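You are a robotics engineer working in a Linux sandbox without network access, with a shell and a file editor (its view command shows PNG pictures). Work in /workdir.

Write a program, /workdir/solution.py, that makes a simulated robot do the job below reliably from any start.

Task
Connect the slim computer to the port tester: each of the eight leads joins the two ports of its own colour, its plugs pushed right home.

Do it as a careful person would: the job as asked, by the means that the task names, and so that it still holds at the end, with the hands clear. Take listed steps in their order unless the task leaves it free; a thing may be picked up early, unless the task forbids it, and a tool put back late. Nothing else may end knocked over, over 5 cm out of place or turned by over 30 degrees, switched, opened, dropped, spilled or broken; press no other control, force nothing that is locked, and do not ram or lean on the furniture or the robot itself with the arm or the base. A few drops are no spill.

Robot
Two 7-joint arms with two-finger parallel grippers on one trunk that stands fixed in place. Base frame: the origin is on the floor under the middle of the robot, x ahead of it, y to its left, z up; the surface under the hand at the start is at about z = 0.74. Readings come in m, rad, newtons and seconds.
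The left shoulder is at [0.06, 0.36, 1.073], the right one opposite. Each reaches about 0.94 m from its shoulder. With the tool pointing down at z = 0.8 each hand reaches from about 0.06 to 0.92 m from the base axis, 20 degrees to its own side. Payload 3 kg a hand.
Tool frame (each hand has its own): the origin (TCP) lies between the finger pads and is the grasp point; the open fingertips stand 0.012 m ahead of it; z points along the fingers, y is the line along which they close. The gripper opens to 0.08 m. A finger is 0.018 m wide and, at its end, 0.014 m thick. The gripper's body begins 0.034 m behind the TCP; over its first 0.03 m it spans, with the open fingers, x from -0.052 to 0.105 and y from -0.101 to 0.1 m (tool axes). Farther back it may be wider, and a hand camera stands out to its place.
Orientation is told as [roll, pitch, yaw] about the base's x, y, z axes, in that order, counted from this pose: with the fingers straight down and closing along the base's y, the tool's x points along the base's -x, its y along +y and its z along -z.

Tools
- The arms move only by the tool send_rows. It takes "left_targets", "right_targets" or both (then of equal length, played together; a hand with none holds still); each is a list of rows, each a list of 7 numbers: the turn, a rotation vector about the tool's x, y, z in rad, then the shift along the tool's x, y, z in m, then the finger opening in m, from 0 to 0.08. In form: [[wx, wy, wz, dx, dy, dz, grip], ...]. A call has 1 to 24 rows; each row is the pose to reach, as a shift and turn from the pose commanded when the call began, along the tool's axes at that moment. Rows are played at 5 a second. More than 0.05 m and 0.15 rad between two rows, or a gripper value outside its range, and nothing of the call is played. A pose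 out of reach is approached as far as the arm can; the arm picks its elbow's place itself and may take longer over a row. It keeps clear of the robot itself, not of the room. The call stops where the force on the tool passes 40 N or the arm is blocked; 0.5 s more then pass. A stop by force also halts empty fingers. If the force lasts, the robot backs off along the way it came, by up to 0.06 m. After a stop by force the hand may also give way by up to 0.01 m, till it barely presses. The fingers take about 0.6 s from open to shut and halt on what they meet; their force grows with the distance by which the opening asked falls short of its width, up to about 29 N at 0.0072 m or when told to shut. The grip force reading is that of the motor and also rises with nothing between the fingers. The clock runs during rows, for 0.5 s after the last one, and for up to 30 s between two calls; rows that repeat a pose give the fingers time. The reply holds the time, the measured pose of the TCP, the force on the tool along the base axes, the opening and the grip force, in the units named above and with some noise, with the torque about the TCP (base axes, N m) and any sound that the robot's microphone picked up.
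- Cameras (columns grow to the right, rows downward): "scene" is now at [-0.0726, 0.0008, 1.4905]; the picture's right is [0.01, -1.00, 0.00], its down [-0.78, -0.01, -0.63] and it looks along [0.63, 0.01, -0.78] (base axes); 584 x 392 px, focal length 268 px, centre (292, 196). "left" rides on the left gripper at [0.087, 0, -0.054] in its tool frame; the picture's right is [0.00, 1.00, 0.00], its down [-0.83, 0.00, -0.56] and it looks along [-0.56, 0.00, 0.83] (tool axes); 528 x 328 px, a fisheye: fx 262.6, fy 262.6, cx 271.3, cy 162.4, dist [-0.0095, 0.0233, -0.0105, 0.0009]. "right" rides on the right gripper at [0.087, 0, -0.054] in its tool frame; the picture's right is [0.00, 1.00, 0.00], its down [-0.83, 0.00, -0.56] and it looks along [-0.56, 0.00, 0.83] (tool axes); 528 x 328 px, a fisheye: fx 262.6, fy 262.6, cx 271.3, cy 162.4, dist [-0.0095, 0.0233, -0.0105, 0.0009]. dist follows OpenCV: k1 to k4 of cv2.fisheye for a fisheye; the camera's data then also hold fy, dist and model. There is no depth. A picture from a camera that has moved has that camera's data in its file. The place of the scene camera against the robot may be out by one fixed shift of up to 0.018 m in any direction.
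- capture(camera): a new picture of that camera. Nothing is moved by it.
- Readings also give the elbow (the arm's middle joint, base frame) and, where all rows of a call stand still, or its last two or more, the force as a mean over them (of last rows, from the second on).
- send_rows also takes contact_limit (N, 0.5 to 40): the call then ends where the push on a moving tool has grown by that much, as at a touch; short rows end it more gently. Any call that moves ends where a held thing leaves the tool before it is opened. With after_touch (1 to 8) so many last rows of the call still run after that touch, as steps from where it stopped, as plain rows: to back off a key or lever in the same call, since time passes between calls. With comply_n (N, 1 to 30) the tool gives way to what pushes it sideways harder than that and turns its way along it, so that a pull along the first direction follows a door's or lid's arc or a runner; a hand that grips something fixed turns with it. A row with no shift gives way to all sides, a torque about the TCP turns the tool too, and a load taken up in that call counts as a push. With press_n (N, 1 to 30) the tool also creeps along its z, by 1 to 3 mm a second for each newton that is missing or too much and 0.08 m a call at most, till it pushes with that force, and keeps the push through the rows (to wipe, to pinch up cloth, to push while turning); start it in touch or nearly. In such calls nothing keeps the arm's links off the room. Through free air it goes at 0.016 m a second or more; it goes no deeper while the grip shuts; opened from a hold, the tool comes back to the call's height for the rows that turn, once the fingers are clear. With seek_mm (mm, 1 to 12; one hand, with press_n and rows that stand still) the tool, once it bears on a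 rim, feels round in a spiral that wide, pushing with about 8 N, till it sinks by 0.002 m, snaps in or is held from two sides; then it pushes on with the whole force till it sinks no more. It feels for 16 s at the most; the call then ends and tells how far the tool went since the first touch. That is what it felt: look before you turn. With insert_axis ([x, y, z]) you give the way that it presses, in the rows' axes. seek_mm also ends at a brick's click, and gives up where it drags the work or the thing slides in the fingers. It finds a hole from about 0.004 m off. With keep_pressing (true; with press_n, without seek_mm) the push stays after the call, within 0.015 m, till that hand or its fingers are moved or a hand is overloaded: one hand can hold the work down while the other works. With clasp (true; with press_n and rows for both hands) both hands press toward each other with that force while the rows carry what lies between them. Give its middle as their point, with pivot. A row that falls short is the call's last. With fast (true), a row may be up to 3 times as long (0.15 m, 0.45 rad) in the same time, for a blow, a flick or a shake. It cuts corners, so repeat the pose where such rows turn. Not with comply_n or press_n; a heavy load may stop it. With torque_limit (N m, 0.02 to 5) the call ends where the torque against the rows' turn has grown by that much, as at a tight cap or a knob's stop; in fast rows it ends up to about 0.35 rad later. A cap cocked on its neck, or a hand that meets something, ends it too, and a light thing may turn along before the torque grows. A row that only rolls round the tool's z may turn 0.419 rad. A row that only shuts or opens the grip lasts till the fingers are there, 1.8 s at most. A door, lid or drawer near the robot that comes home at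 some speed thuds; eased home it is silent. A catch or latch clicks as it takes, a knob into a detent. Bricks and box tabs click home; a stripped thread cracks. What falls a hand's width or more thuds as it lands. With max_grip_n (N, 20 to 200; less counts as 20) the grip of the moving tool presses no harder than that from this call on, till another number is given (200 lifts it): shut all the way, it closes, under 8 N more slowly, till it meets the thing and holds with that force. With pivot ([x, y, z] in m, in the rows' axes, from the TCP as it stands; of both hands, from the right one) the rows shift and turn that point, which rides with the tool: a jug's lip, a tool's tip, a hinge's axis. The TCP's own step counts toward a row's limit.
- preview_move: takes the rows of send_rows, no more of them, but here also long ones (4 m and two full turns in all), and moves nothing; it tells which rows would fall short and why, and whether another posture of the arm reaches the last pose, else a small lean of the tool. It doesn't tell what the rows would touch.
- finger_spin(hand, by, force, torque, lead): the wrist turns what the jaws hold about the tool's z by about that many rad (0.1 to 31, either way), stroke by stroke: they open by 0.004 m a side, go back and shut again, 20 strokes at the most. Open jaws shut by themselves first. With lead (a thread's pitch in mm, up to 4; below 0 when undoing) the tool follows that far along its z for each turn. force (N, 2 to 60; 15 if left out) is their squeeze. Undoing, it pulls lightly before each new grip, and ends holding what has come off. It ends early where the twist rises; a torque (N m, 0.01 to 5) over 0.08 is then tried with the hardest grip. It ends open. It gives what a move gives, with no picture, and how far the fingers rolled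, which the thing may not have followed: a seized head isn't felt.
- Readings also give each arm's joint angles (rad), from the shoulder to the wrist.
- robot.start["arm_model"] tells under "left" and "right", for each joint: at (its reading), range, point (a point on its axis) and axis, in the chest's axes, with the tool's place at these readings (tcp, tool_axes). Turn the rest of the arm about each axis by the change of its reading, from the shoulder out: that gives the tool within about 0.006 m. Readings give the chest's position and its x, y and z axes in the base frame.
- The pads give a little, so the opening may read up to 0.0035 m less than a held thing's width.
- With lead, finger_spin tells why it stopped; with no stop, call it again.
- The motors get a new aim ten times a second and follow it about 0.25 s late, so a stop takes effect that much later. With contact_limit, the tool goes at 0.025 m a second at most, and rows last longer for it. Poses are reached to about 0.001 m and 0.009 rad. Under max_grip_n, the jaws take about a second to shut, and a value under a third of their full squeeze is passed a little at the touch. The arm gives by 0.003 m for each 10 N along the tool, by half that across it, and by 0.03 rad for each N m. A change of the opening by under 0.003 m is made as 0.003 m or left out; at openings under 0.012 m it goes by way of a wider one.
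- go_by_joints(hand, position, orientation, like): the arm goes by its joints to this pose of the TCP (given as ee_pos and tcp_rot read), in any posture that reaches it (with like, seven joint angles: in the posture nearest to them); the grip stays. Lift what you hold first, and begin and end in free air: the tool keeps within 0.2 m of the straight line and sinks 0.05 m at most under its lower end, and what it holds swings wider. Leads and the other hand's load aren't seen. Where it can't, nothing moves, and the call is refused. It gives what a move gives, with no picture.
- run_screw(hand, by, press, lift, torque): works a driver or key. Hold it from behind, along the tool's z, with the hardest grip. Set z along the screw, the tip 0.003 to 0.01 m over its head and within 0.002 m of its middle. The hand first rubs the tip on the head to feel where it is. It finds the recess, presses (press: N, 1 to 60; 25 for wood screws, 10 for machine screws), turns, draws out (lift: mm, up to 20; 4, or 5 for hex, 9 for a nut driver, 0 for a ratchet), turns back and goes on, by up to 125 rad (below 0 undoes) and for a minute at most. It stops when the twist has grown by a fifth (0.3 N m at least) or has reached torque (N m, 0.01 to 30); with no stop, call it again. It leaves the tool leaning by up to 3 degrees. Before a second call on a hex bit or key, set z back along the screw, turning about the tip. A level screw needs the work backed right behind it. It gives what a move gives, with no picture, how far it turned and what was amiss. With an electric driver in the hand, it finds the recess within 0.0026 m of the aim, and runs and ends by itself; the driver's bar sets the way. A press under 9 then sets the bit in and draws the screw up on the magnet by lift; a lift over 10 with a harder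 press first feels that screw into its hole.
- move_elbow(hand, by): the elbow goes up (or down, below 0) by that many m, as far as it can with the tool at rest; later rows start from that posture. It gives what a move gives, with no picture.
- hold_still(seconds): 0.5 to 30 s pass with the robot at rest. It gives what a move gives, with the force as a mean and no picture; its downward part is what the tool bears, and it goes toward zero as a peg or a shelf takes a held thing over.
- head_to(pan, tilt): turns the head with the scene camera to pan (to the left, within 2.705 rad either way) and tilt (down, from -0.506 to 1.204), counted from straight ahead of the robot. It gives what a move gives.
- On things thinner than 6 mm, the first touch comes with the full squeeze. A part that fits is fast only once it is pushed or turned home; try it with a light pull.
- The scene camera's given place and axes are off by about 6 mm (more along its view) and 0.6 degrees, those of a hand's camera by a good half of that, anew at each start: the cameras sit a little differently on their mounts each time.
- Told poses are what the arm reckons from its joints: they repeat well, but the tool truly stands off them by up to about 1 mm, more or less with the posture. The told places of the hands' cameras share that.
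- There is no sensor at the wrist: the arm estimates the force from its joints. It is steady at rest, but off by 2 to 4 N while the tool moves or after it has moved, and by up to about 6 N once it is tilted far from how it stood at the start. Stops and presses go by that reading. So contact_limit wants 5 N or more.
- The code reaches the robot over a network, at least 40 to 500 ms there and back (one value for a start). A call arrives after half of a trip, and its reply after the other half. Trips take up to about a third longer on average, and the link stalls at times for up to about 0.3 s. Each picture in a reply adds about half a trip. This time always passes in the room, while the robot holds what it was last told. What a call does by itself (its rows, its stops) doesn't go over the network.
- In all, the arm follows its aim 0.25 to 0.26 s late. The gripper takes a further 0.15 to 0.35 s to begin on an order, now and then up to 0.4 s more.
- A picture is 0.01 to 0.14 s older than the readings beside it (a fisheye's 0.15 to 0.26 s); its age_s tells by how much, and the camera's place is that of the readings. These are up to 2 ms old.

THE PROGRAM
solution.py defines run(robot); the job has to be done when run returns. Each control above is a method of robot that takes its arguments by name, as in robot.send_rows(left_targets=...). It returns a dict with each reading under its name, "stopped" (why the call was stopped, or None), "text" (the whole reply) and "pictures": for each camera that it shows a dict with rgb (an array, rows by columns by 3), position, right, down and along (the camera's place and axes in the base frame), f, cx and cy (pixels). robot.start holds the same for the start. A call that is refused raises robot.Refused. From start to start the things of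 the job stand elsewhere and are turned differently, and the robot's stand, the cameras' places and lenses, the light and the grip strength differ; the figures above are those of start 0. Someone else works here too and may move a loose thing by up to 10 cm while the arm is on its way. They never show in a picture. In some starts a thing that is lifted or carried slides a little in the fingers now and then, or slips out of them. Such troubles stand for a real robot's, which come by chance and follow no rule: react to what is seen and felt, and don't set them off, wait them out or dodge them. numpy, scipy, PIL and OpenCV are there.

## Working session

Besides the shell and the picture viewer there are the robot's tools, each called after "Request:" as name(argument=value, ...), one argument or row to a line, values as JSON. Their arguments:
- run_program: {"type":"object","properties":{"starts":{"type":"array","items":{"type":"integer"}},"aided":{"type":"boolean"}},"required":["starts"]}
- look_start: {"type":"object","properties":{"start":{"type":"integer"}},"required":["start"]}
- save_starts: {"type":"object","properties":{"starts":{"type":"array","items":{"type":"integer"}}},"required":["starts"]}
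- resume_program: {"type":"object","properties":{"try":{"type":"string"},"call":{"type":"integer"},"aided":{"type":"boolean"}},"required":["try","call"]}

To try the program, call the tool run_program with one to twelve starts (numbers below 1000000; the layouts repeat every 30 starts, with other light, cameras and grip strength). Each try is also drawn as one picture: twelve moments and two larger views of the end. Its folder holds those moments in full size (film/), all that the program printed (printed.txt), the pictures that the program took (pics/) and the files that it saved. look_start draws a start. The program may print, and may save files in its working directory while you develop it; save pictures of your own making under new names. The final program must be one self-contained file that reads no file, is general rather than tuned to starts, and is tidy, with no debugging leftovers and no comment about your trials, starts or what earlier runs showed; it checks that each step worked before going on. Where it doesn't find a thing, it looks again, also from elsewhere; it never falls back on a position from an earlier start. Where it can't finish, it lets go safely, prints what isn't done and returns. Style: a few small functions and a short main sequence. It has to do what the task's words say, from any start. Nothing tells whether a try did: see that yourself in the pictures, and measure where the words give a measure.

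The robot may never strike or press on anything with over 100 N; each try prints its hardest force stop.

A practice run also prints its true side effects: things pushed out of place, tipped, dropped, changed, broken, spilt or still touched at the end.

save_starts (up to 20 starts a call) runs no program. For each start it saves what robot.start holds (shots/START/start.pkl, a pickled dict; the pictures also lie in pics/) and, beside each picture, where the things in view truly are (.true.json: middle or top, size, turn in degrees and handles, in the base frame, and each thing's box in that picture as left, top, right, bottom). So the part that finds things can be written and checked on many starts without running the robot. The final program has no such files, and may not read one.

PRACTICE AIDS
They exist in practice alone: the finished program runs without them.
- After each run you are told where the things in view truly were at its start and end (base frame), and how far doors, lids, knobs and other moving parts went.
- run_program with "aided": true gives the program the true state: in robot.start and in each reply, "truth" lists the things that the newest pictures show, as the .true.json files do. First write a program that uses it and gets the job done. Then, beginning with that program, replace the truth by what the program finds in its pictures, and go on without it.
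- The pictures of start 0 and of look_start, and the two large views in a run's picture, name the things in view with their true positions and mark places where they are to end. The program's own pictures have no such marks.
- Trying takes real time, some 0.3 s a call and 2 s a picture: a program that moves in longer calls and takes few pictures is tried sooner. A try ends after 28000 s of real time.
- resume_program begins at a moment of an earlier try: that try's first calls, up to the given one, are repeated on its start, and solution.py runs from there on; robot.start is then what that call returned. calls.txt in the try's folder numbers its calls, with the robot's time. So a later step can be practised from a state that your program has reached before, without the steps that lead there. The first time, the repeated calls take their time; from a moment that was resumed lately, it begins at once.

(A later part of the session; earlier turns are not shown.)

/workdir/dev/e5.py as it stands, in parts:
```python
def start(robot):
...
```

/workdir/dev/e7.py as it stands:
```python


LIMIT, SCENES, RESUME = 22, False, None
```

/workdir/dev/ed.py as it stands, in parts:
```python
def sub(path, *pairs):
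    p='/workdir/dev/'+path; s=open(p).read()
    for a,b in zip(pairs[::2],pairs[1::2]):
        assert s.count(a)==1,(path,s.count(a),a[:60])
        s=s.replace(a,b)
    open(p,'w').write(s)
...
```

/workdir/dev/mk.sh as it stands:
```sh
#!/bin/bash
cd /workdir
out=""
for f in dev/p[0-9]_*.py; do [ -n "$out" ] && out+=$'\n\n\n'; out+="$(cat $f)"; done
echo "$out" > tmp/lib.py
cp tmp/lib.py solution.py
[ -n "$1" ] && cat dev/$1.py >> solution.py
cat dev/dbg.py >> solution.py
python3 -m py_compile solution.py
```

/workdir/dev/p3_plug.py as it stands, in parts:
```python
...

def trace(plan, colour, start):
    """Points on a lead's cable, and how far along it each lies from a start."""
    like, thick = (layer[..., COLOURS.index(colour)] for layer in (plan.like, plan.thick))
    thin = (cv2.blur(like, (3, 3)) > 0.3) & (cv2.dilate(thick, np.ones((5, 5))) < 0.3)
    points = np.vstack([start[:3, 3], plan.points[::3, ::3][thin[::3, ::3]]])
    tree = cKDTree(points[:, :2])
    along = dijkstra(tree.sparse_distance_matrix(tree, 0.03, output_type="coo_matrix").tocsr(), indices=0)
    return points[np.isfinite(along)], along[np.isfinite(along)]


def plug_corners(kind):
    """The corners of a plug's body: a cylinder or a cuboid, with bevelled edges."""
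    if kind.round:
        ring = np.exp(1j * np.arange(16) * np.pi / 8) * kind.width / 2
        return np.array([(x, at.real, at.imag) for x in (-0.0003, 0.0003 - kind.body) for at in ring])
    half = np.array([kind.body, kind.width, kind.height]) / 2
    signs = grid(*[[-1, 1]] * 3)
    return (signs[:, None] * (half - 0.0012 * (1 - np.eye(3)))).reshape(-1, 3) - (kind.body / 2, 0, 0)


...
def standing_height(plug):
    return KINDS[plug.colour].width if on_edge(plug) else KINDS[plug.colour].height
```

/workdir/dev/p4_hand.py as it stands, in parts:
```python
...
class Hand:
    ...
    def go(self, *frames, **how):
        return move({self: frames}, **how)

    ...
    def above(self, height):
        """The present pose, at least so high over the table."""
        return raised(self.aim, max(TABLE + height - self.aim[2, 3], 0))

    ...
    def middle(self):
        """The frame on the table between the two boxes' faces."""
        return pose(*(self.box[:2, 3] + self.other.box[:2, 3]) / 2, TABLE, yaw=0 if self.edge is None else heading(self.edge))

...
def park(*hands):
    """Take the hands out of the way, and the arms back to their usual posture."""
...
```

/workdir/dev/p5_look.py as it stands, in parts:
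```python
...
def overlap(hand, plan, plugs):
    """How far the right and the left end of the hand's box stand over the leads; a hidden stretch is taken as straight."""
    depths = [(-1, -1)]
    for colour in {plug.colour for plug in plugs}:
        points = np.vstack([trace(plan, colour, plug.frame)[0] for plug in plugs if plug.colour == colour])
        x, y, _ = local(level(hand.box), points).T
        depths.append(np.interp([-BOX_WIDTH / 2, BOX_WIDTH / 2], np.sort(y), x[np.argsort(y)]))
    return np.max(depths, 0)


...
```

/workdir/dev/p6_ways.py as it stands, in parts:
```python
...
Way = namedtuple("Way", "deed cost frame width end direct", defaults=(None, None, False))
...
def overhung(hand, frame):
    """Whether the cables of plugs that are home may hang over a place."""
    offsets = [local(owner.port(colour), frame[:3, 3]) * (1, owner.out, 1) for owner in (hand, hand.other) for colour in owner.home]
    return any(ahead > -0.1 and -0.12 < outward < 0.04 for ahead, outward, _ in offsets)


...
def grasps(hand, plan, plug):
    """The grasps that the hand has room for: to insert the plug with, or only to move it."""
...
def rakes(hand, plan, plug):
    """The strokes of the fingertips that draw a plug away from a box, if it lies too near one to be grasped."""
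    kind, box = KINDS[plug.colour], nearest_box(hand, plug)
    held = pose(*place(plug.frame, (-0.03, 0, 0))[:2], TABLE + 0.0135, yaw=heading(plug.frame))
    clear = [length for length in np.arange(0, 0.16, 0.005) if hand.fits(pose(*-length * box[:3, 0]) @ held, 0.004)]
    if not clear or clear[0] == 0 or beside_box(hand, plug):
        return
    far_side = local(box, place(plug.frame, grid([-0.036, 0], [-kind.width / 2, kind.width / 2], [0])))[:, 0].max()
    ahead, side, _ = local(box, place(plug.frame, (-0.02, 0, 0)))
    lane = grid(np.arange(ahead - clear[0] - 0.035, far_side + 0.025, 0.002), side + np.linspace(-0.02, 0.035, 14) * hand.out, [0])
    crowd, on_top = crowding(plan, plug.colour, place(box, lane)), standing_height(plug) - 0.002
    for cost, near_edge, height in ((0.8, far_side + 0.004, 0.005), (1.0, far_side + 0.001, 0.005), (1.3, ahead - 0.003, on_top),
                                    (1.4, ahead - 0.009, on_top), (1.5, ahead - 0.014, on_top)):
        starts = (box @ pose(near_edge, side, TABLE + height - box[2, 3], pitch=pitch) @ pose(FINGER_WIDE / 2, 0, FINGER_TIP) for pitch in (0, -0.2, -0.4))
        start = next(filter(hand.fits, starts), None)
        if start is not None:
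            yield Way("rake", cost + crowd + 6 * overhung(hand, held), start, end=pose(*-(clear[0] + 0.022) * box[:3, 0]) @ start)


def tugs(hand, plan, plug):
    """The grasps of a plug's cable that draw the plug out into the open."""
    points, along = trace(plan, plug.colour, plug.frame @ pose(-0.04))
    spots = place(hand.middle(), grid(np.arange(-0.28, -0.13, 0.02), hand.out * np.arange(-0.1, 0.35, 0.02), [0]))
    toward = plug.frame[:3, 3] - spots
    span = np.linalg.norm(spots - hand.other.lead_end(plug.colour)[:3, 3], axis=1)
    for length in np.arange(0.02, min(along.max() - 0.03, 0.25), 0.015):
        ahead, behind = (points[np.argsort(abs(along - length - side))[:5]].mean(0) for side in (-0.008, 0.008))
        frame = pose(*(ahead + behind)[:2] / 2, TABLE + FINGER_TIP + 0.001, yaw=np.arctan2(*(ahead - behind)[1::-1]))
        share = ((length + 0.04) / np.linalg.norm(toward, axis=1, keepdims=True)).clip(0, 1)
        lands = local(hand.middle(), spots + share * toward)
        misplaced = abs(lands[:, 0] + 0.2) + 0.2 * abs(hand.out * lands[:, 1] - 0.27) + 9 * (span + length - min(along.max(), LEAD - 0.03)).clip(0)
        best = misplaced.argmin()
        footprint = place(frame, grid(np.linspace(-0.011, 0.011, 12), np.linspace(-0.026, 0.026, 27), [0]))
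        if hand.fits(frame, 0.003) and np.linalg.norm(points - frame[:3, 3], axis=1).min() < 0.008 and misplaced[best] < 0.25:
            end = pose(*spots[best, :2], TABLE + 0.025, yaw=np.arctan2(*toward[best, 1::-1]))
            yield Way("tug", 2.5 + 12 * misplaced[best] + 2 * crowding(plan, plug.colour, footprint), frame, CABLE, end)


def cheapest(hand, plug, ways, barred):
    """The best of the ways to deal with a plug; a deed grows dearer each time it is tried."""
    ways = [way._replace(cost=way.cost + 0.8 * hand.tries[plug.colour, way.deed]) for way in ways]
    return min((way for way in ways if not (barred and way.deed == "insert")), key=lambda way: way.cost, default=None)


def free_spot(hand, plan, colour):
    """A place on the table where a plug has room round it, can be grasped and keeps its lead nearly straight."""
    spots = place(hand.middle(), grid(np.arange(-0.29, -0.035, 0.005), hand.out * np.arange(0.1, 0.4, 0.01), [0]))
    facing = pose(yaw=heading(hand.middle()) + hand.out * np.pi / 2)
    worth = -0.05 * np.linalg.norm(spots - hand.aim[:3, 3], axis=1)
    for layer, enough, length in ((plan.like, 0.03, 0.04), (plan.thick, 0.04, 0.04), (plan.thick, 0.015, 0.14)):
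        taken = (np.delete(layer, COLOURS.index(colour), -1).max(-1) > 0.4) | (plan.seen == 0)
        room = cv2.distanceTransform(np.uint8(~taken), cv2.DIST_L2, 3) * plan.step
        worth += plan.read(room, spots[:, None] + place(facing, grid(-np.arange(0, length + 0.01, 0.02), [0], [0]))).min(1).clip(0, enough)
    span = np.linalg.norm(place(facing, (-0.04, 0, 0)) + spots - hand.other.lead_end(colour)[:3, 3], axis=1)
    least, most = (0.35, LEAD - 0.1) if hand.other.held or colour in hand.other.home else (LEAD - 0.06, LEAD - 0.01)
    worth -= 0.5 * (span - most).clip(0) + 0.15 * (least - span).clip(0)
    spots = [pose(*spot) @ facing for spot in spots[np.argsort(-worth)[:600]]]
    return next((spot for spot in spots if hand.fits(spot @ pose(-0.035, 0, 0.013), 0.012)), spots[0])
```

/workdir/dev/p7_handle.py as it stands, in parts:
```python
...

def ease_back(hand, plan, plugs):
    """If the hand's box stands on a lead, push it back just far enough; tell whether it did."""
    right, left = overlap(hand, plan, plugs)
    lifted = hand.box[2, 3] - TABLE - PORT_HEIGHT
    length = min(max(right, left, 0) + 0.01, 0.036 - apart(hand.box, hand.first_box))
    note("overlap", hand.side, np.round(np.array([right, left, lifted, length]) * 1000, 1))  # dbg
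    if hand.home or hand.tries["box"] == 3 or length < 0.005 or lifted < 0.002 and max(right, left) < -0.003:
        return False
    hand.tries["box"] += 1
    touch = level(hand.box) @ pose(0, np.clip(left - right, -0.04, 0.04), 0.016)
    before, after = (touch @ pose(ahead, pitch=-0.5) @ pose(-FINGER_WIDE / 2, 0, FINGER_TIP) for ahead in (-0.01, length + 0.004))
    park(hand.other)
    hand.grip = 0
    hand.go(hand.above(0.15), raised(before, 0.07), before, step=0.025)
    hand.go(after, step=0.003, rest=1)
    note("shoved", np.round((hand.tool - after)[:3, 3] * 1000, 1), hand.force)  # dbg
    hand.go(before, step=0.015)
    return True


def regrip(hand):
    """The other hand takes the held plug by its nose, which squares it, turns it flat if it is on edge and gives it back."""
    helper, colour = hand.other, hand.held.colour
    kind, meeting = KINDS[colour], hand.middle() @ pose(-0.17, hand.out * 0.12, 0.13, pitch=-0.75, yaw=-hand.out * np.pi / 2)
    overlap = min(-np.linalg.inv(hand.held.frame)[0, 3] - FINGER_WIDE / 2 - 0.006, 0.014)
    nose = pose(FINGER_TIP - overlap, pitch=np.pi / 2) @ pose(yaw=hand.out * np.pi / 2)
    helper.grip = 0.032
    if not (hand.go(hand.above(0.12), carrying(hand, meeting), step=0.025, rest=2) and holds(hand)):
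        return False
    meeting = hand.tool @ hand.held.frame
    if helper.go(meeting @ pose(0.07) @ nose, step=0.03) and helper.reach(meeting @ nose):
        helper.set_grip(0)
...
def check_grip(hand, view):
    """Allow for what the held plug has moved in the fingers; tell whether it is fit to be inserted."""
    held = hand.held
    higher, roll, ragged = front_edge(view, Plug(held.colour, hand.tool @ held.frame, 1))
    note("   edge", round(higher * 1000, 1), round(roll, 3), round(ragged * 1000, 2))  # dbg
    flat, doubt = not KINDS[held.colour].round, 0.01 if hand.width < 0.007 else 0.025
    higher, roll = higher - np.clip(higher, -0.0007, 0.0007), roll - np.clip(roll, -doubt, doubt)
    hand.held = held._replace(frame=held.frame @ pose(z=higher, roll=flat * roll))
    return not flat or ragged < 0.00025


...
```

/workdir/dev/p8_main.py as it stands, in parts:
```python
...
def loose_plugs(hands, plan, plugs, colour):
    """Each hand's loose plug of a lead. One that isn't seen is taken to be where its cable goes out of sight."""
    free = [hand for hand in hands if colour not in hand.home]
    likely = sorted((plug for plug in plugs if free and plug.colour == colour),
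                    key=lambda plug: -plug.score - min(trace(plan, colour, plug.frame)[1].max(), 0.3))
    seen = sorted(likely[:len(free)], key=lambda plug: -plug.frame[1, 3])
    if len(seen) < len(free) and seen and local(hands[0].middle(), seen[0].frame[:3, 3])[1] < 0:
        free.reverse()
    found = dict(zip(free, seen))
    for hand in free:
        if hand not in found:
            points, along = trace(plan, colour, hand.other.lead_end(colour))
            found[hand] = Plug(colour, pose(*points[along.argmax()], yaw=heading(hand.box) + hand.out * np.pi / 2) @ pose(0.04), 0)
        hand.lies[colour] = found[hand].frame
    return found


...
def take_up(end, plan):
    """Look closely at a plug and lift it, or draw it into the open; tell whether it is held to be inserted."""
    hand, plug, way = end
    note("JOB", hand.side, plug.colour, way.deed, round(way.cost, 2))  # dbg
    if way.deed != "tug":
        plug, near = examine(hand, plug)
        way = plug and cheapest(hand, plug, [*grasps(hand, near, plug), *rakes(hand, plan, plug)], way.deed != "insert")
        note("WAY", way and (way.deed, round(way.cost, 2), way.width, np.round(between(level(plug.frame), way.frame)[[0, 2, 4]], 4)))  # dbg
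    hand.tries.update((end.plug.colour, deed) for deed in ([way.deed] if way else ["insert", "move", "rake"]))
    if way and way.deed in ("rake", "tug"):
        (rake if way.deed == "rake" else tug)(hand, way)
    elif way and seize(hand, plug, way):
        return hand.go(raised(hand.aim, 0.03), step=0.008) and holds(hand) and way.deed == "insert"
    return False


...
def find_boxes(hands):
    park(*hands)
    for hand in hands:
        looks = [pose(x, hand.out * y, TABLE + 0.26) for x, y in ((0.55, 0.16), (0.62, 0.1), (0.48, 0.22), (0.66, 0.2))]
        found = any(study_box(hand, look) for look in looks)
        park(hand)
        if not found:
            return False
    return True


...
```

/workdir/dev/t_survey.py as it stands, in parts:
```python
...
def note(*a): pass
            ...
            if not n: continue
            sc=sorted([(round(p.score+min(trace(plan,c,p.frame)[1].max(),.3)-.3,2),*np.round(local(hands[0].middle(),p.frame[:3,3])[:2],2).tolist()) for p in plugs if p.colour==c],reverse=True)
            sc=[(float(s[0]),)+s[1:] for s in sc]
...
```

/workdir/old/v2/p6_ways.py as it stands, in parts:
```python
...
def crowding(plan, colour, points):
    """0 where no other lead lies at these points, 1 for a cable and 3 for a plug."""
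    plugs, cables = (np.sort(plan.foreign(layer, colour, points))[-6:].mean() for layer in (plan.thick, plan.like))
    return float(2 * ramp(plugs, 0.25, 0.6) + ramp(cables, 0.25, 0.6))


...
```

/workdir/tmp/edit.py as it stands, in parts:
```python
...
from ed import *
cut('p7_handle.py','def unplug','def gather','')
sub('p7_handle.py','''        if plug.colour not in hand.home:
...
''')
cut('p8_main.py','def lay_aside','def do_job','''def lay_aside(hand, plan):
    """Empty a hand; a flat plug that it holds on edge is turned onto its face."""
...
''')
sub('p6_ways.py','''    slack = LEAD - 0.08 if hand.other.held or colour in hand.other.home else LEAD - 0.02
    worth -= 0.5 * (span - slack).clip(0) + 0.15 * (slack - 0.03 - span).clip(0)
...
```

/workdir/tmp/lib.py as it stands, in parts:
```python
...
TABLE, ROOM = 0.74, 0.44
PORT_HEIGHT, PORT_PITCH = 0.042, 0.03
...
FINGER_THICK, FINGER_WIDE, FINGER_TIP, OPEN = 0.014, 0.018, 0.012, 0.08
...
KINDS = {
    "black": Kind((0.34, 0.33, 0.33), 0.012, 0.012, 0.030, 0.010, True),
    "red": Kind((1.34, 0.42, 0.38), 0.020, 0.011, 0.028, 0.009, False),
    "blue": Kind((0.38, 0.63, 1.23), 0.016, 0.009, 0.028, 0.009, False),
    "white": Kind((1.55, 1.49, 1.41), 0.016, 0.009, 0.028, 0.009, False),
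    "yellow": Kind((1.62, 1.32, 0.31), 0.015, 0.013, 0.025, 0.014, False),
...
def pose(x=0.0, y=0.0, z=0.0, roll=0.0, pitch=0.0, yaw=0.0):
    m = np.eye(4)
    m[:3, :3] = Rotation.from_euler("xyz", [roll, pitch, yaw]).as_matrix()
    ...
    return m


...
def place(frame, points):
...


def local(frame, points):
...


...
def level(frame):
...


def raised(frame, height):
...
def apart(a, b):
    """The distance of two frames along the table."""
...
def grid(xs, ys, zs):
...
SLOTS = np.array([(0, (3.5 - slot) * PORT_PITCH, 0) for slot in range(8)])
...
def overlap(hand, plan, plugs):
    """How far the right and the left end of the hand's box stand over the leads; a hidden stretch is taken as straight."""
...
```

```bash
cd /workdir; mkdir -p old/v6; cp dev/p[0-9]_*.py old/v6/; cat > tmp/e1.py <<'EOF'
import sys; sys.path.insert(0,'/workdir/dev'); from ed import *
sub('p3_plug.py', '''def trace(plan, colour, start):
    """Points on a lead's cable, and how far along it each lies from a start."""''', '''def trace(plan, colour, start):
    """Points on a lead's cable, and how far along it each lies from a start."""''')
sub('p3_plug.py', '''def plug_corners(kind):''', '''def cable_of(plan, plug):
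    return trace(plan, plug.colour, plug.frame @ pose(-0.04))


def plug_corners(kind):''')
sub('p5_look.py', 'trace(plan, colour, plug.frame)[0] for plug', 'cable_of(plan, plug)[0] for plug')
sub('p6_ways.py', 'points, along = trace(plan, plug.colour, plug.frame @ pose(-0.04))', 'points, along = cable_of(plan, plug)')
sub('p8_main.py', 'min(trace(plan, colour, plug.frame)[1].max(), 0.3))', '0.7 * min(cable_of(plan, plug)[1].max(), 0.45))')
EOF
cat dev/ed.py; python3 tmp/e1.py; dev/mk.sh e7
sed -i 's/min(trace(plan,c,p.frame)\[1\].max(),.3)-.3/.7*min(cable_of(plan,p)[1].max(),.45)-.315/' dev/t_survey.py
timeout 550 python3 dev/t_survey.py 033_start95 033_start94 029_start93 | cut -c1-230
```

```text
def sub(path, *pairs):
    p='/workdir/dev/'+path; s=open(p).read()
    for a,b in zip(pairs[::2],pairs[1::2]):
        assert s.count(a)==1,(path,s.count(a),a[:60])
        s=s.replace(a,b)
    open(p,'w').write(s)
def cut(path, first, until, new):
    p='/workdir/dev/'+path; s=open(p).read()
    assert s.count(first)==1,(path,s.count(first),first)
    a=s.index(first); b=s.index(until,a+1) if until else len(s)
    open(p,'w').write(s[:a]+new+s[b:])
033_start95 edge [0.288 0.073 0.74  0.    0.    0.   ] [0.623 0.219] [ 0.62  -0.074]
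  63 28 1.7 red2[(1.37, -0.25, 0.42), (1.19, -0.16, -0.2), (0.39, -0.22, -0.1)]
  86 34 1.6 red2[(1.37, -0.25, 0.42), (1.18, -0.16, -0.2), (0.43, -0.21, -0.13)] gre2[(1.33, -0.03, -0.31), (1.11, -0.16, 0.25), (0.75, -0.06, 0.01)]
  108 40 1.5 red2[(1.46, -0.25, 0.42), (1.16, -0.16, -0.2), (0.41, -0.22, -0.09)] blu2[(1.49, -0.06, 0.4), (1.08, -0.11, -0.22)] gre2[(1.4, -0.14, -0.33), (1.14, -0.16, 0.25)]
  129 46 1.4 red2[(1.38, -0.25, 0.42), (1.16, -0.16, -0.2), (0.4, -0.22, -0.09)] blu2[(1.42, -0.06, 0.4), (0.97, -0.12, -0.16)] gre2[(1.38, -0.16, -0.31), (1.19, -0.18, 0.26)]
  151 54 1.5 red2[(1.47, -0.25, 0.42), (1.16, -0.16, -0.2), (0.41, -0.21, -0.13)] blu2[(1.42, -0.06, 0.4), (0.98, -0.12, -0.16)] gre2[(1.38, -0.16, -0.31), (1.19, -0.19, 0.26)]
  179 64 1.5 red2[(1.37, -0.25, 0.42), (1.17, -0.16, -0.2), (0.43, -0.22, -0.1)] blu2[(1.45, -0.12, 0.4), (0.99, -0.12, -0.16), (0.65, -0.05, 0.07)] gre2[(1.38, -0.16, -0.31), (1.19, -0.19, 0.26), (0.56, -0.09, 0.05)]
  217 80 1.4 red2[(1.38, -0.25, 0.42), (1.16, -0.16, -0.2), (0.48, -0.21, -0.14)] blu2[(1.26, -0.12, 0.4), (0.97, -0.12, -0.16)] gre2[(1.41, -0.16, -0.31), (1.17, -0.19, 0.26)]
  245 90 1.4 red2[(1.38, -0.25, 0.42), (1.18, -0.16, -0.2), (0.43, -0.22, -0.1)] blu2[(1.42, -0.06, 0.4), (0.97, -0.12, -0.16)] yel2[(1.49, -0.1, -0.4), (1.02, -0.13, 0.21)] gre2[(1.4, -0.16, -0.31), (1.2, -0.19, 0.26)]
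  263 96 1.5 red2[(1.37, -0.25, 0.42), (1.18, -0.16, -0.2), (0.43, -0.22, -0.09)] blu2[(1.36, -0.19, 0.29), (1.0, -0.12, -0.16)] gre2[(1.45, -0.16, -0.31), (1.19, -0.19, 0.26)] pin2[(1.4, -0.22, -0.36), (0.84, -0.21, 0.25), (0.84,
  291 108 1.6 red2[(1.4, -0.25, 0.42), (1.16, -0.16, -0.2), (0.46, -0.21, -0.13)] blu2[(1.35, -0.19, 0.29), (1.14, -0.14, -0.16)] gre2[(1.47, -0.16, -0.31), (1.18, -0.19, 0.26), (0.7, -0.08, 0.03)] pin2[(1.39, -0.22, -0.36), (0.92
  356 118 1.5 red2[(1.46, -0.25, 0.42), (1.03, -0.16, -0.2), (0.69, -0.21, -0.13)] gre2[(1.29, -0.14, -0.31), (1.15, -0.18, 0.26)] pin2[(1.4, -0.22, -0.36), (0.97, -0.22, 0.27), (0.84, -0.21, -0.07)]
  421 128 1.5 red2[(1.26, -0.25, 0.42), (1.05, -0.16, -0.2), (0.46, -0.2, -0.14)] gre2[(1.29, -0.14, -0.31), (1.2, -0.18, 0.26)] pin2[(1.4, -0.22, -0.36), (0.86, -0.21, -0.11), (0.8, -0.21, -0.07)]
  486 138 1.7 pin2[(1.4, -0.22, -0.36), (0.93, -0.22, 0.27), (0.85, -0.21, -0.11)]
  551 148 1.5 red2[(1.39, -0.25, 0.42), (1.19, -0.16, -0.2), (0.44, -0.21, -0.13)] blu2[(1.36, -0.19, 0.3), (1.24, -0.15, -0.17)] pin2[(1.38, -0.22, -0.36), (0.93, -0.22, 0.27), (0.87, -0.21, -0.12)]
  617 158 1.5 blu2[(1.36, -0.19, 0.3), (1.24, -0.15, -0.17), (0.73, -0.15, -0.15)] pin2[(1.39, -0.22, -0.36), (0.92, -0.22, 0.27), (0.85, -0.21, -0.1)]
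  704 174 1.6 red2[(1.42, -0.25, 0.42), (1.17, -0.16, -0.2), (0.63, -0.2, -0.07)] blu2[(1.47, -0.22, 0.31), (1.01, -0.15, -0.17)] pin1[(0.98, -0.24, 0.18), (0.8, -0.21, 0.12)]
  814 185 1.6 blu2[(1.48, -0.22, 0.26), (1.16, -0.16, -0.17), (0.59, -0.08, -0.03)] pin1[(1.11, -0.17, 0.28), (0.86, -0.04, -0.15)]
  837 191 1.5 blu2[(1.27, -0.22, 0.26), (1.19, -0.15, -0.17)] pin1[(1.1, -0.14, 0.32), (0.79, -0.04, -0.15)]
  875 198 1.5 blu2[(1.26, -0.22, 0.26), (1.0, -0.16, -0.17), (0.57, -0.1, -0.06)]
  967 212 1.5 red2[(1.38, -0.25, 0.42), (0.99, -0.17, -0.2), (0.57, -0.17, 0.03)]
033_start94 edge [0.289 0.076 0.74  0.    0.    0.   ] [0.621 0.222] [ 0.624 -0.069]
  93 38 1.3
  115 44 1.3 yel2[(1.32, -0.16, -0.36), (1.18, -0.16, 0.27)]
  137 52 1.3 yel2[(1.45, -0.16, -0.36), (1.18, -0.16, 0.27)]
  160 60 1.4 yel2[(1.44, -0.16, -0.36), (1.17, -0.16, 0.27)]
  183 68 1.3 yel2[(1.29, -0.16, -0.36), (1.19, -0.16, 0.27)]
  204 76 1.3
  226 84 1.4 ora2[(1.32, -0.07, 0.23), (1.24, -0.04, -0.38)]
  248 92 1.4 yel2[(1.31, -0.16, -0.36), (1.17, -0.16, 0.27)]
  316 102 1.3 yel2[(1.24, -0.16, -0.36), (1.18, -0.16, 0.27)] ora2[(1.39, -0.07, 0.23), (1.24, -0.04, -0.38)]
  338 110 1.4 yel2[(1.23, -0.16, -0.36), (1.18, -0.16, 0.27)]
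  412 120 1.5 yel2[(1.33, -0.16, -0.36), (1.16, -0.16, 0.27)]
  534 138 1.5
  600 148 1.4 yel2[(1.45, -0.16, -0.36), (1.17, -0.16, 0.27)]
  667 158 1.5
  738 168 1.5
  804 178 1.5
  869 188 1.4
029_start93 edge [ 0.438 -0.027  0.74   0.     0.     0.   ] [0.772 0.121] [ 0.736 -0.175]
  62 26 1.4 red2[(1.28, -0.18, -0.3), (1.11, -0.17, 0.33)] gre2[(1.32, -0.01, 0.29), (1.17, -0.02, -0.34)] ora2[(1.46, -0.14, 0.43), (1.18, -0.16, -0.2)]
  83 32 1.4 red2[(1.49, -0.18, -0.3), (1.05, -0.17, 0.33)]
  105 40 1.3 red2[(1.31, -0.18, -0.3), (1.1, -0.17, 0.33)]
  126 48 1.4 red2[(1.41, -0.18, -0.3), (1.1, -0.17, 0.33)]
  147 56 1.4 red2[(1.39, -0.18, -0.3), (1.12, -0.17, 0.33)]
  168 64 1.4 red2[(1.39, -0.18, -0.3), (1.1, -0.17, 0.33)]
  191 70 1.3 red2[(1.42, -0.18, -0.3), (1.15, -0.17, 0.33)]
  216 78 1.4 red2[(1.41, -0.18, -0.3), (1.13, -0.17, 0.33)]
  282 88 1.4 red2[(1.27, -0.18, -0.3), (1.09, -0.17, 0.33)]
  346 98 1.4 red2[(1.37, -0.18, -0.3), (1.1, -0.17, 0.33)]
  409 108 1.4 red2[(1.38, -0.18, -0.3), (1.08, -0.17, 0.33)]
  477 118 1.5
  565 131 1.5
  711 150 1.5 gre1[(1.1, -0.11, 0.25)]
  747 157 1.5
  815 167 1.5
  921 183 1.5
```

```bash
cd /workdir; cat > tmp/e1.py <<'EOF'
import sys; sys.path.insert(0,'/workdir/dev'); from ed import *
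# 2 rake
cut('p6_ways.py', '    for cost, near_edge, height in ((0.8', '\n\n\ndef tugs', '''    for cost, near_edge, height in ((0.8, far_side + 0.004, 0), (1.0, far_side + 0.001, 0), (1.3, ahead - 0.003, on_top),
                                    (1.4, ahead - 0.009, on_top), (1.5, ahead - 0.014, on_top)):
        start = next(filter(hand.fits, (fingertips(near_edge, height or low, pitch) for pitch, low in ((0, 0.005), (-0.2, 0.002), (-0.4, 0.002)))), None)
        if start is not None:
            yield Way("rake", cost + crowd + 6 * overhung(hand, held), start, end=fingertips(near_edge - clear[0] - 0.022, height or 0.005, 0))''')
sub('p6_ways.py', '''    crowd, on_top = crowding(plan, plug.colour, place(box, lane)), standing_height(plug) - 0.002
''', '''    crowd, on_top = crowding(plan, plug.colour, place(box, lane)), standing_height(plug) - 0.002

    def fingertips(near_edge, height, pitch):
        return box @ pose(near_edge, side, TABLE + height - box[2, 3], pitch=pitch) @ pose(FINGER_WIDE / 2, 0, FINGER_TIP)

''')
# 3 ease_back
cut('p7_handle.py', 'def ease_back', '\n\n\ndef regrip', '''def ease_back(hand, plan, plugs):
    """If the hand's box stands on a lead, push it back just far enough; tell whether it did."""
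    lifted = place(hand.box, SLOTS[[0, -1]])[:, 2].max() - TABLE - PORT_HEIGHT
    right, left = overlap(hand, plan, plugs)
    length = min(max(right, left, 0) + 0.01, 0.036 - apart(hand.box, hand.first_box))
    note("overlap", hand.side, np.round(np.array([right, left, lifted, length]) * 1000, 1))  # dbg
    if hand.home or hand.tries["box"] >= 3 or length < 0.005 or lifted < 0.0022:
        return False
    touch = level(hand.box) @ pose(0, np.clip(left - right, -0.04, 0.04), 0.016)
    before, after = (touch @ pose(ahead, pitch=-0.5) @ pose(-FINGER_WIDE / 2, 0, FINGER_TIP) for ahead in (-0.01, length + 0.004))
    park(hand.other)
    hand.grip = 0
    hand.go(hand.above(0.15), raised(before, 0.07), before, step=0.025)
    hand.tries["box"] += 1 if hand.go(after, step=0.003, rest=1, contact_limit=33) else 3
    note("shoved", np.round((hand.tool - after)[:3, 3] * 1000, 1), hand.force)  # dbg
    hand.go(before, step=0.015)
    return True''')
# 5
sub('p7_handle.py', '''    flat, doubt = not KINDS[held.colour].round, 0.01 if hand.width < 0.007 else 0.025
''', '''    flat, doubt = not KINDS[held.colour].round, 0.01 if hand.width < 0.007 else 0.025
    if abs(higher) > 0.0035 or flat and ragged > 0.00025:
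        return False
''', '''    return not flat or ragged < 0.00025
''', '''    return True
''')
# 6
sub('p6_ways.py', '''    spots = place(hand.middle(), grid(np.arange(-0.29, -0.035, 0.005), hand.out * np.arange(0.1, 0.4, 0.01), [0]))
''', '''    spots = place(hand.middle(), grid(np.arange(-0.29, -0.035, 0.005), hand.out * np.arange(0.1, 0.4, 0.01), [0]))
    spots = spots[local(hand.edge, spots)[:, 0] > 0.04]
''')
# 4
sub('p8_main.py', '''        way = plug and cheapest(hand, plug, [*grasps(hand, near, plug), *rakes(hand, plan, plug)], way.deed != "insert")
''', '''        unsure = plug is None or plug.score < 0.65
        hand.tries[end.plug.colour, "look"] += unsure
        if plug is None or unsure and hand.tries[plug.colour, "look"] == 1:
            way = None
        else:
            way = cheapest(hand, plug, [*grasps(hand, near, plug), *rakes(hand, plan, plug)], way.deed != "insert" or unsure)
''')
EOF
python3 tmp/e1.py; sed -i 's/LIMIT, SCENES, RESUME = 22/LIMIT, SCENES, RESUME = 40/' dev/e7.py; dev/mk.sh e7; sed -n '/^def rakes/,/^def tugs/p' dev/p6_ways.py; grep -h -E "edge -?[0-9]" runs/029*/log.txt runs/033*/log.txt | awk '{print $5,$6,$7}' | sort -n | awk 'NR<6 || NR>60'
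```

```text
def rakes(hand, plan, plug):
    """The strokes of the fingertips that draw a plug away from a box, if it lies too near one to be grasped."""
    kind, box = KINDS[plug.colour], nearest_box(hand, plug)
    held = pose(*place(plug.frame, (-0.03, 0, 0))[:2], TABLE + 0.0135, yaw=heading(plug.frame))
    clear = [length for length in np.arange(0, 0.16, 0.005) if hand.fits(pose(*-length * box[:3, 0]) @ held, 0.004)]
    if not clear or clear[0] == 0 or beside_box(hand, plug):
        return
    far_side = local(box, place(plug.frame, grid([-0.036, 0], [-kind.width / 2, kind.width / 2], [0])))[:, 0].max()
    ahead, side, _ = local(box, place(plug.frame, (-0.02, 0, 0)))
    lane = grid(np.arange(ahead - clear[0] - 0.035, far_side + 0.025, 0.002), side + np.linspace(-0.02, 0.035, 14) * hand.out, [0])
    crowd, on_top = crowding(plan, plug.colour, place(box, lane)), standing_height(plug) - 0.002

    def fingertips(near_edge, height, pitch):
        return box @ pose(near_edge, side, TABLE + height - box[2, 3], pitch=pitch) @ pose(FINGER_WIDE / 2, 0, FINGER_TIP)

    for cost, near_edge, height in ((0.8, far_side + 0.004, 0), (1.0, far_side + 0.001, 0), (1.3, ahead - 0.003, on_top),
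                                    (1.4, ahead - 0.009, on_top), (1.5, ahead - 0.014, on_top)):
        start = next(filter(hand.fits, (fingertips(near_edge, height or low, pitch) for pitch, low in ((0, 0.005), (-0.2, 0.002), (-0.4, 0.002)))), None)
        if start is not None:
            yield Way("rake", cost + crowd + 6 * overhung(hand, held), start, end=fingertips(near_edge - clear[0] - 0.022, height or 0.005, 0))


def tugs(hand, plan, plug):
-5.1 -0.061 0.38
-2.7 -0.045 0.18
-1.5 -0.007 0.04
-1.3 -0.004 0.01
-1.3 0.003 0.05
1.1 -0.065 0.04
1.3 0.101 0.16
1.4 -0.159 0.02
1.6 -0.023 0.03
1.6 -0.127 0.1
1.7 0.001 0.02
1.7 0.105 0.02
2.3 -0.166 0.18
6.5 0.033 0.02
```

```bash
cd /workdir; cat > tmp/e1.py <<'EOF'
import sys; sys.path.insert(0,'/workdir/dev'); from ed import *
sub('p8_main.py', '''        unsure = plug is None or plug.score < 0.65
        hand.tries[end.plug.colour, "look"] += unsure
        if plug is None or unsure and hand.tries[plug.colour, "look"] == 1:
''', '''        doubts = hand.tries[end.plug.colour, "look"]
        unsure = plug is None or plug.score < 0.65 - 0.04 * doubts
        hand.tries[end.plug.colour, "look"] += unsure
        if plug is None or unsure and not doubts:
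''')
EOF
python3 tmp/e1.py; dev/mk.sh e7
```

```text
(no output)
```

Request:
run_program(
  starts=[92,97,98,99],
)

```text
start 92: the program ran to its end; ended at 1068 s after 712 calls; force stops 0; side effects: none; picture: runs/034_start92/film.png
truly, at the start (base frame, m): black test lead middle [0.325, -0.091, 0.742]; black test plug middle [0.318, 0.212, 0.746], turned 1.0 degrees; black test plug middle [0.333, -0.395, 0.746], turned -179.0 degrees; red test lead middle [0.415, -0.025, 0.743]; red test plug middle [0.413, 0.277, 0.745], turned 0.0 degrees; red test plug middle [0.434, -0.326, 0.746], turned -168.0 degrees; blue test lead middle [0.501, -0.103, 0.742]; blue test plug middle [0.51, 0.199, 0.744], turned -2.0 degrees; blue test plug middle [0.492, -0.406, 0.744], turned 178.0 degrees; white test lead middle [0.353, 0.016, 0.742]; white test plug middle [0.341, 0.318, 0.744], turned 2.0 degrees; white test plug middle [0.365, -0.286, 0.744], turned -178.0 degrees; yellow test lead middle [0.578, -0.178, 0.742]; yellow test plug middle [0.578, 0.125, 0.746], turned 0.0 degrees; yellow test plug middle [0.578, -0.482, 0.746], turned 180.0 degrees; green test lead middle [0.542, 0.01, 0.742]
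truly, at the end (base frame, m): black test lead middle [0.467, 0.035, 0.758]; black test plug middle [0.599, 0.216, 0.782], turned -91.0 degrees; black test plug middle [0.599, -0.109, 0.782], turned -98.0 degrees; red test lead middle [0.464, 0.0, 0.758]; red test plug middle [0.599, 0.186, 0.782], turned -90.0 degrees; red test plug middle [0.591, -0.168, 0.782], turned -98.0 degrees; blue test lead middle [0.514, -0.031, 0.757]; blue test plug middle [0.599, 0.156, 0.782], turned -91.0 degrees; blue test plug middle [0.604, -0.08, 0.782], turned -98.0 degrees; white test lead middle [0.464, -0.03, 0.754]; white test plug middle [0.598, 0.126, 0.782], turned -91.0 degrees; white test plug middle [0.582, -0.228, 0.782], turned -99.0 degrees; yellow test lead middle [0.476, -0.021, 0.756]; yellow test plug middle [0.601, 0.096, 0.782], turned -91.0 degrees; yellow test plug middle [0.598, -0.14, 0.782], turned -96.0 degrees; green test lead middle [0.488, -0.068, 0.757]

start 97: the program ran to its end; ended at 1039 s after 719 calls; force stops 0; side effects: none; picture: runs/034_start97/film.png
truly, at the start (base frame, m): black test lead middle [0.382, -0.02, 0.742]; black test plug middle [0.376, 0.283, 0.746], turned 1.0 degrees; black test plug middle [0.387, -0.324, 0.746], turned -179.0 degrees; red test lead middle [0.464, 0.116, 0.742]; red test plug middle [0.44, 0.417, 0.745], turned 5.0 degrees; red test plug middle [0.489, -0.186, 0.745], turned -175.0 degrees; blue test lead middle [0.578, -0.048, 0.742]; blue test plug middle [0.568, 0.255, 0.744], turned 2.0 degrees; blue test plug middle [0.588, -0.35, 0.744], turned -178.0 degrees; white test lead middle [0.424, 0.036, 0.742]; white test plug middle [0.423, 0.339, 0.744], turned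 0.0 degrees; white test plug middle [0.424, -0.266, 0.744], turned -180.0 degrees; yellow test lead middle [0.524, 0.012, 0.743]; yellow test plug middle [0.56, 0.311, 0.746], turned -17.0 degrees; yellow test plug middle [0.523, -0.291, 0.746], turned -179.0 degrees; green test lead middle [0.617, -0.014, 0.742]
truly, at the end (base frame, m): black test lead middle [0.529, 0.079, 0.757]; black test plug middle [0.657, 0.268, 0.782], turned -91.0 degrees; black test plug middle [0.658, -0.057, 0.782], turned -91.0 degrees; red test lead middle [0.53, 0.06, 0.755]; red test plug middle [0.657, 0.238, 0.782], turned -91.0 degrees; red test plug middle [0.657, -0.117, 0.782], turned -91.0 degrees; blue test lead middle [0.561, 0.025, 0.757]; blue test plug middle [0.656, 0.208, 0.782], turned -91.0 degrees; blue test plug middle [0.659, -0.027, 0.782], turned -91.0 degrees; white test lead middle [0.525, 0.014, 0.759]; white test plug middle [0.655, 0.178, 0.782], turned -91.0 degrees; white test plug middle [0.656, -0.177, 0.782], turned -92.0 degrees; yellow test lead middle [0.541, 0.022, 0.758]; yellow test plug middle [0.658, 0.148, 0.782], turned -92.0 degrees; yellow test plug middle [0.661, -0.087, 0.782], turned -91.0 degrees; green test lead middle [0.56, -0.022, 0.754]

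start 98: the program ran to its end; ended at 1333 s after 709 calls; force stops 0; side effects: none; picture: runs/034_start98/film.png
truly, at the start (base frame, m): black test lead middle [0.496, 0.045, 0.744]; black test plug middle [0.493, 0.346, 0.746], turned 6.0 degrees; black test plug middle [0.487, -0.254, 0.746], turned -175.0 degrees; red test lead middle [0.562, 0.148, 0.742]; red test plug middle [0.538, 0.449, 0.745], turned 5.0 degrees; red test plug middle [0.586, -0.154, 0.745], turned -175.0 degrees; blue test lead middle [0.666, 0.108, 0.742]; blue test plug middle [0.678, 0.411, 0.744], turned -2.0 degrees; blue test plug middle [0.654, -0.194, 0.744], turned 178.0 degrees; white test lead middle [0.498, 0.123, 0.743]; white test plug middle [0.48, 0.421, 0.744], turned -3.0 degrees; white test plug middle [0.509, -0.177, 0.744], turned 175.0 degrees; yellow test lead middle [0.694, -0.041, 0.743]; yellow test plug middle [0.727, 0.259, 0.746], turned -12.0 degrees; yellow test plug middle [0.664, -0.343, 0.746], turned 174.0 degrees; green test lead middle [0.701, 0.174, 0.743]
truly, at the end (base frame, m): black test lead middle [0.64, 0.1, 0.766]; black test plug middle [0.738, 0.329, 0.782], turned -86.0 degrees; black test plug middle [0.736, -0.007, 0.783], turned -86.0 degrees; red test lead middle [0.626, 0.12, 0.757]; red test plug middle [0.74, 0.3, 0.782], turned -87.0 degrees; red test plug middle [0.742, -0.067, 0.782], turned -85.0 degrees; blue test lead middle [0.652, 0.116, 0.757]; blue test plug middle [0.742, 0.27, 0.782], turned -88.0 degrees; blue test plug middle [0.734, 0.024, 0.782], turned -89.0 degrees; white test lead middle [0.643, 0.087, 0.763]; white test plug middle [0.744, 0.241, 0.782], turned -89.0 degrees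; white test plug middle [0.747, -0.127, 0.782], turned -87.0 degrees; yellow test lead middle [0.646, 0.044, 0.756]; yellow test plug middle [0.748, 0.21, 0.782], turned -87.0 degrees; yellow test plug middle [0.742, -0.038, 0.782], turned -83.0 degrees; green test lead middle [0.644, 0.022, 0.756]

start 99: the program ran to its end; ended at 977 s after 650 calls; force stops 0; side effects: none; picture: runs/034_start99/film.png
truly, at the start (base frame, m): black test lead middle [0.474, 0.053, 0.742]; black test plug middle [0.465, 0.357, 0.746], turned 2.0 degrees; black test plug middle [0.483, -0.251, 0.746], turned -178.0 degrees; red test lead middle [0.617, 0.057, 0.743]; red test plug middle [0.584, 0.357, 0.745], turned 6.0 degrees; red test plug middle [0.645, -0.243, 0.745], turned -174.0 degrees; blue test lead middle [0.688, 0.01, 0.742]; blue test plug middle [0.667, 0.311, 0.744], turned 5.0 degrees; blue test plug middle [0.711, -0.291, 0.744], turned -176.0 degrees; white test lead middle [0.503, 0.122, 0.742]; white test plug middle [0.494, 0.425, 0.744], turned 2.0 degrees; white test plug middle [0.513, -0.18, 0.744], turned -178.0 degrees; yellow test lead middle [0.621, -0.012, 0.742]; yellow test plug middle [0.62, 0.29, 0.746], turned 1.0 degrees; yellow test plug middle [0.621, -0.314, 0.746], turned -180.0 degrees; green test lead middle [0.695, 0.156, 0.743]
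truly, at the end (base frame, m): black test lead middle [0.591, 0.144, 0.758]; black test plug middle [0.712, 0.331, 0.782], turned -89.0 degrees; black test plug middle [0.739, -0.001, 0.782], turned -89.0 degrees; red test lead middle [0.617, 0.103, 0.754]; red test plug middle [0.713, 0.302, 0.782], turned -90.0 degrees; red test plug middle [0.741, -0.062, 0.781], turned -86.0 degrees; blue test lead middle [0.634, 0.088, 0.756]; blue test plug middle [0.713, 0.271, 0.782], turned -89.0 degrees; blue test plug middle [0.739, 0.029, 0.782], turned -87.0 degrees; white test lead middle [0.599, 0.069, 0.759]; white test plug middle [0.714, 0.241, 0.782], turned -89.0 degrees; white test plug middle [0.743, -0.121, 0.782], turned -89.0 degrees; yellow test lead middle [0.621, 0.047, 0.758]; yellow test plug middle [0.717, 0.212, 0.782], turned -89.0 degrees; yellow test plug middle [0.744, -0.031, 0.782], turned -87.0 degrees; green test lead middle [0.612, 0.021, 0.757]
```

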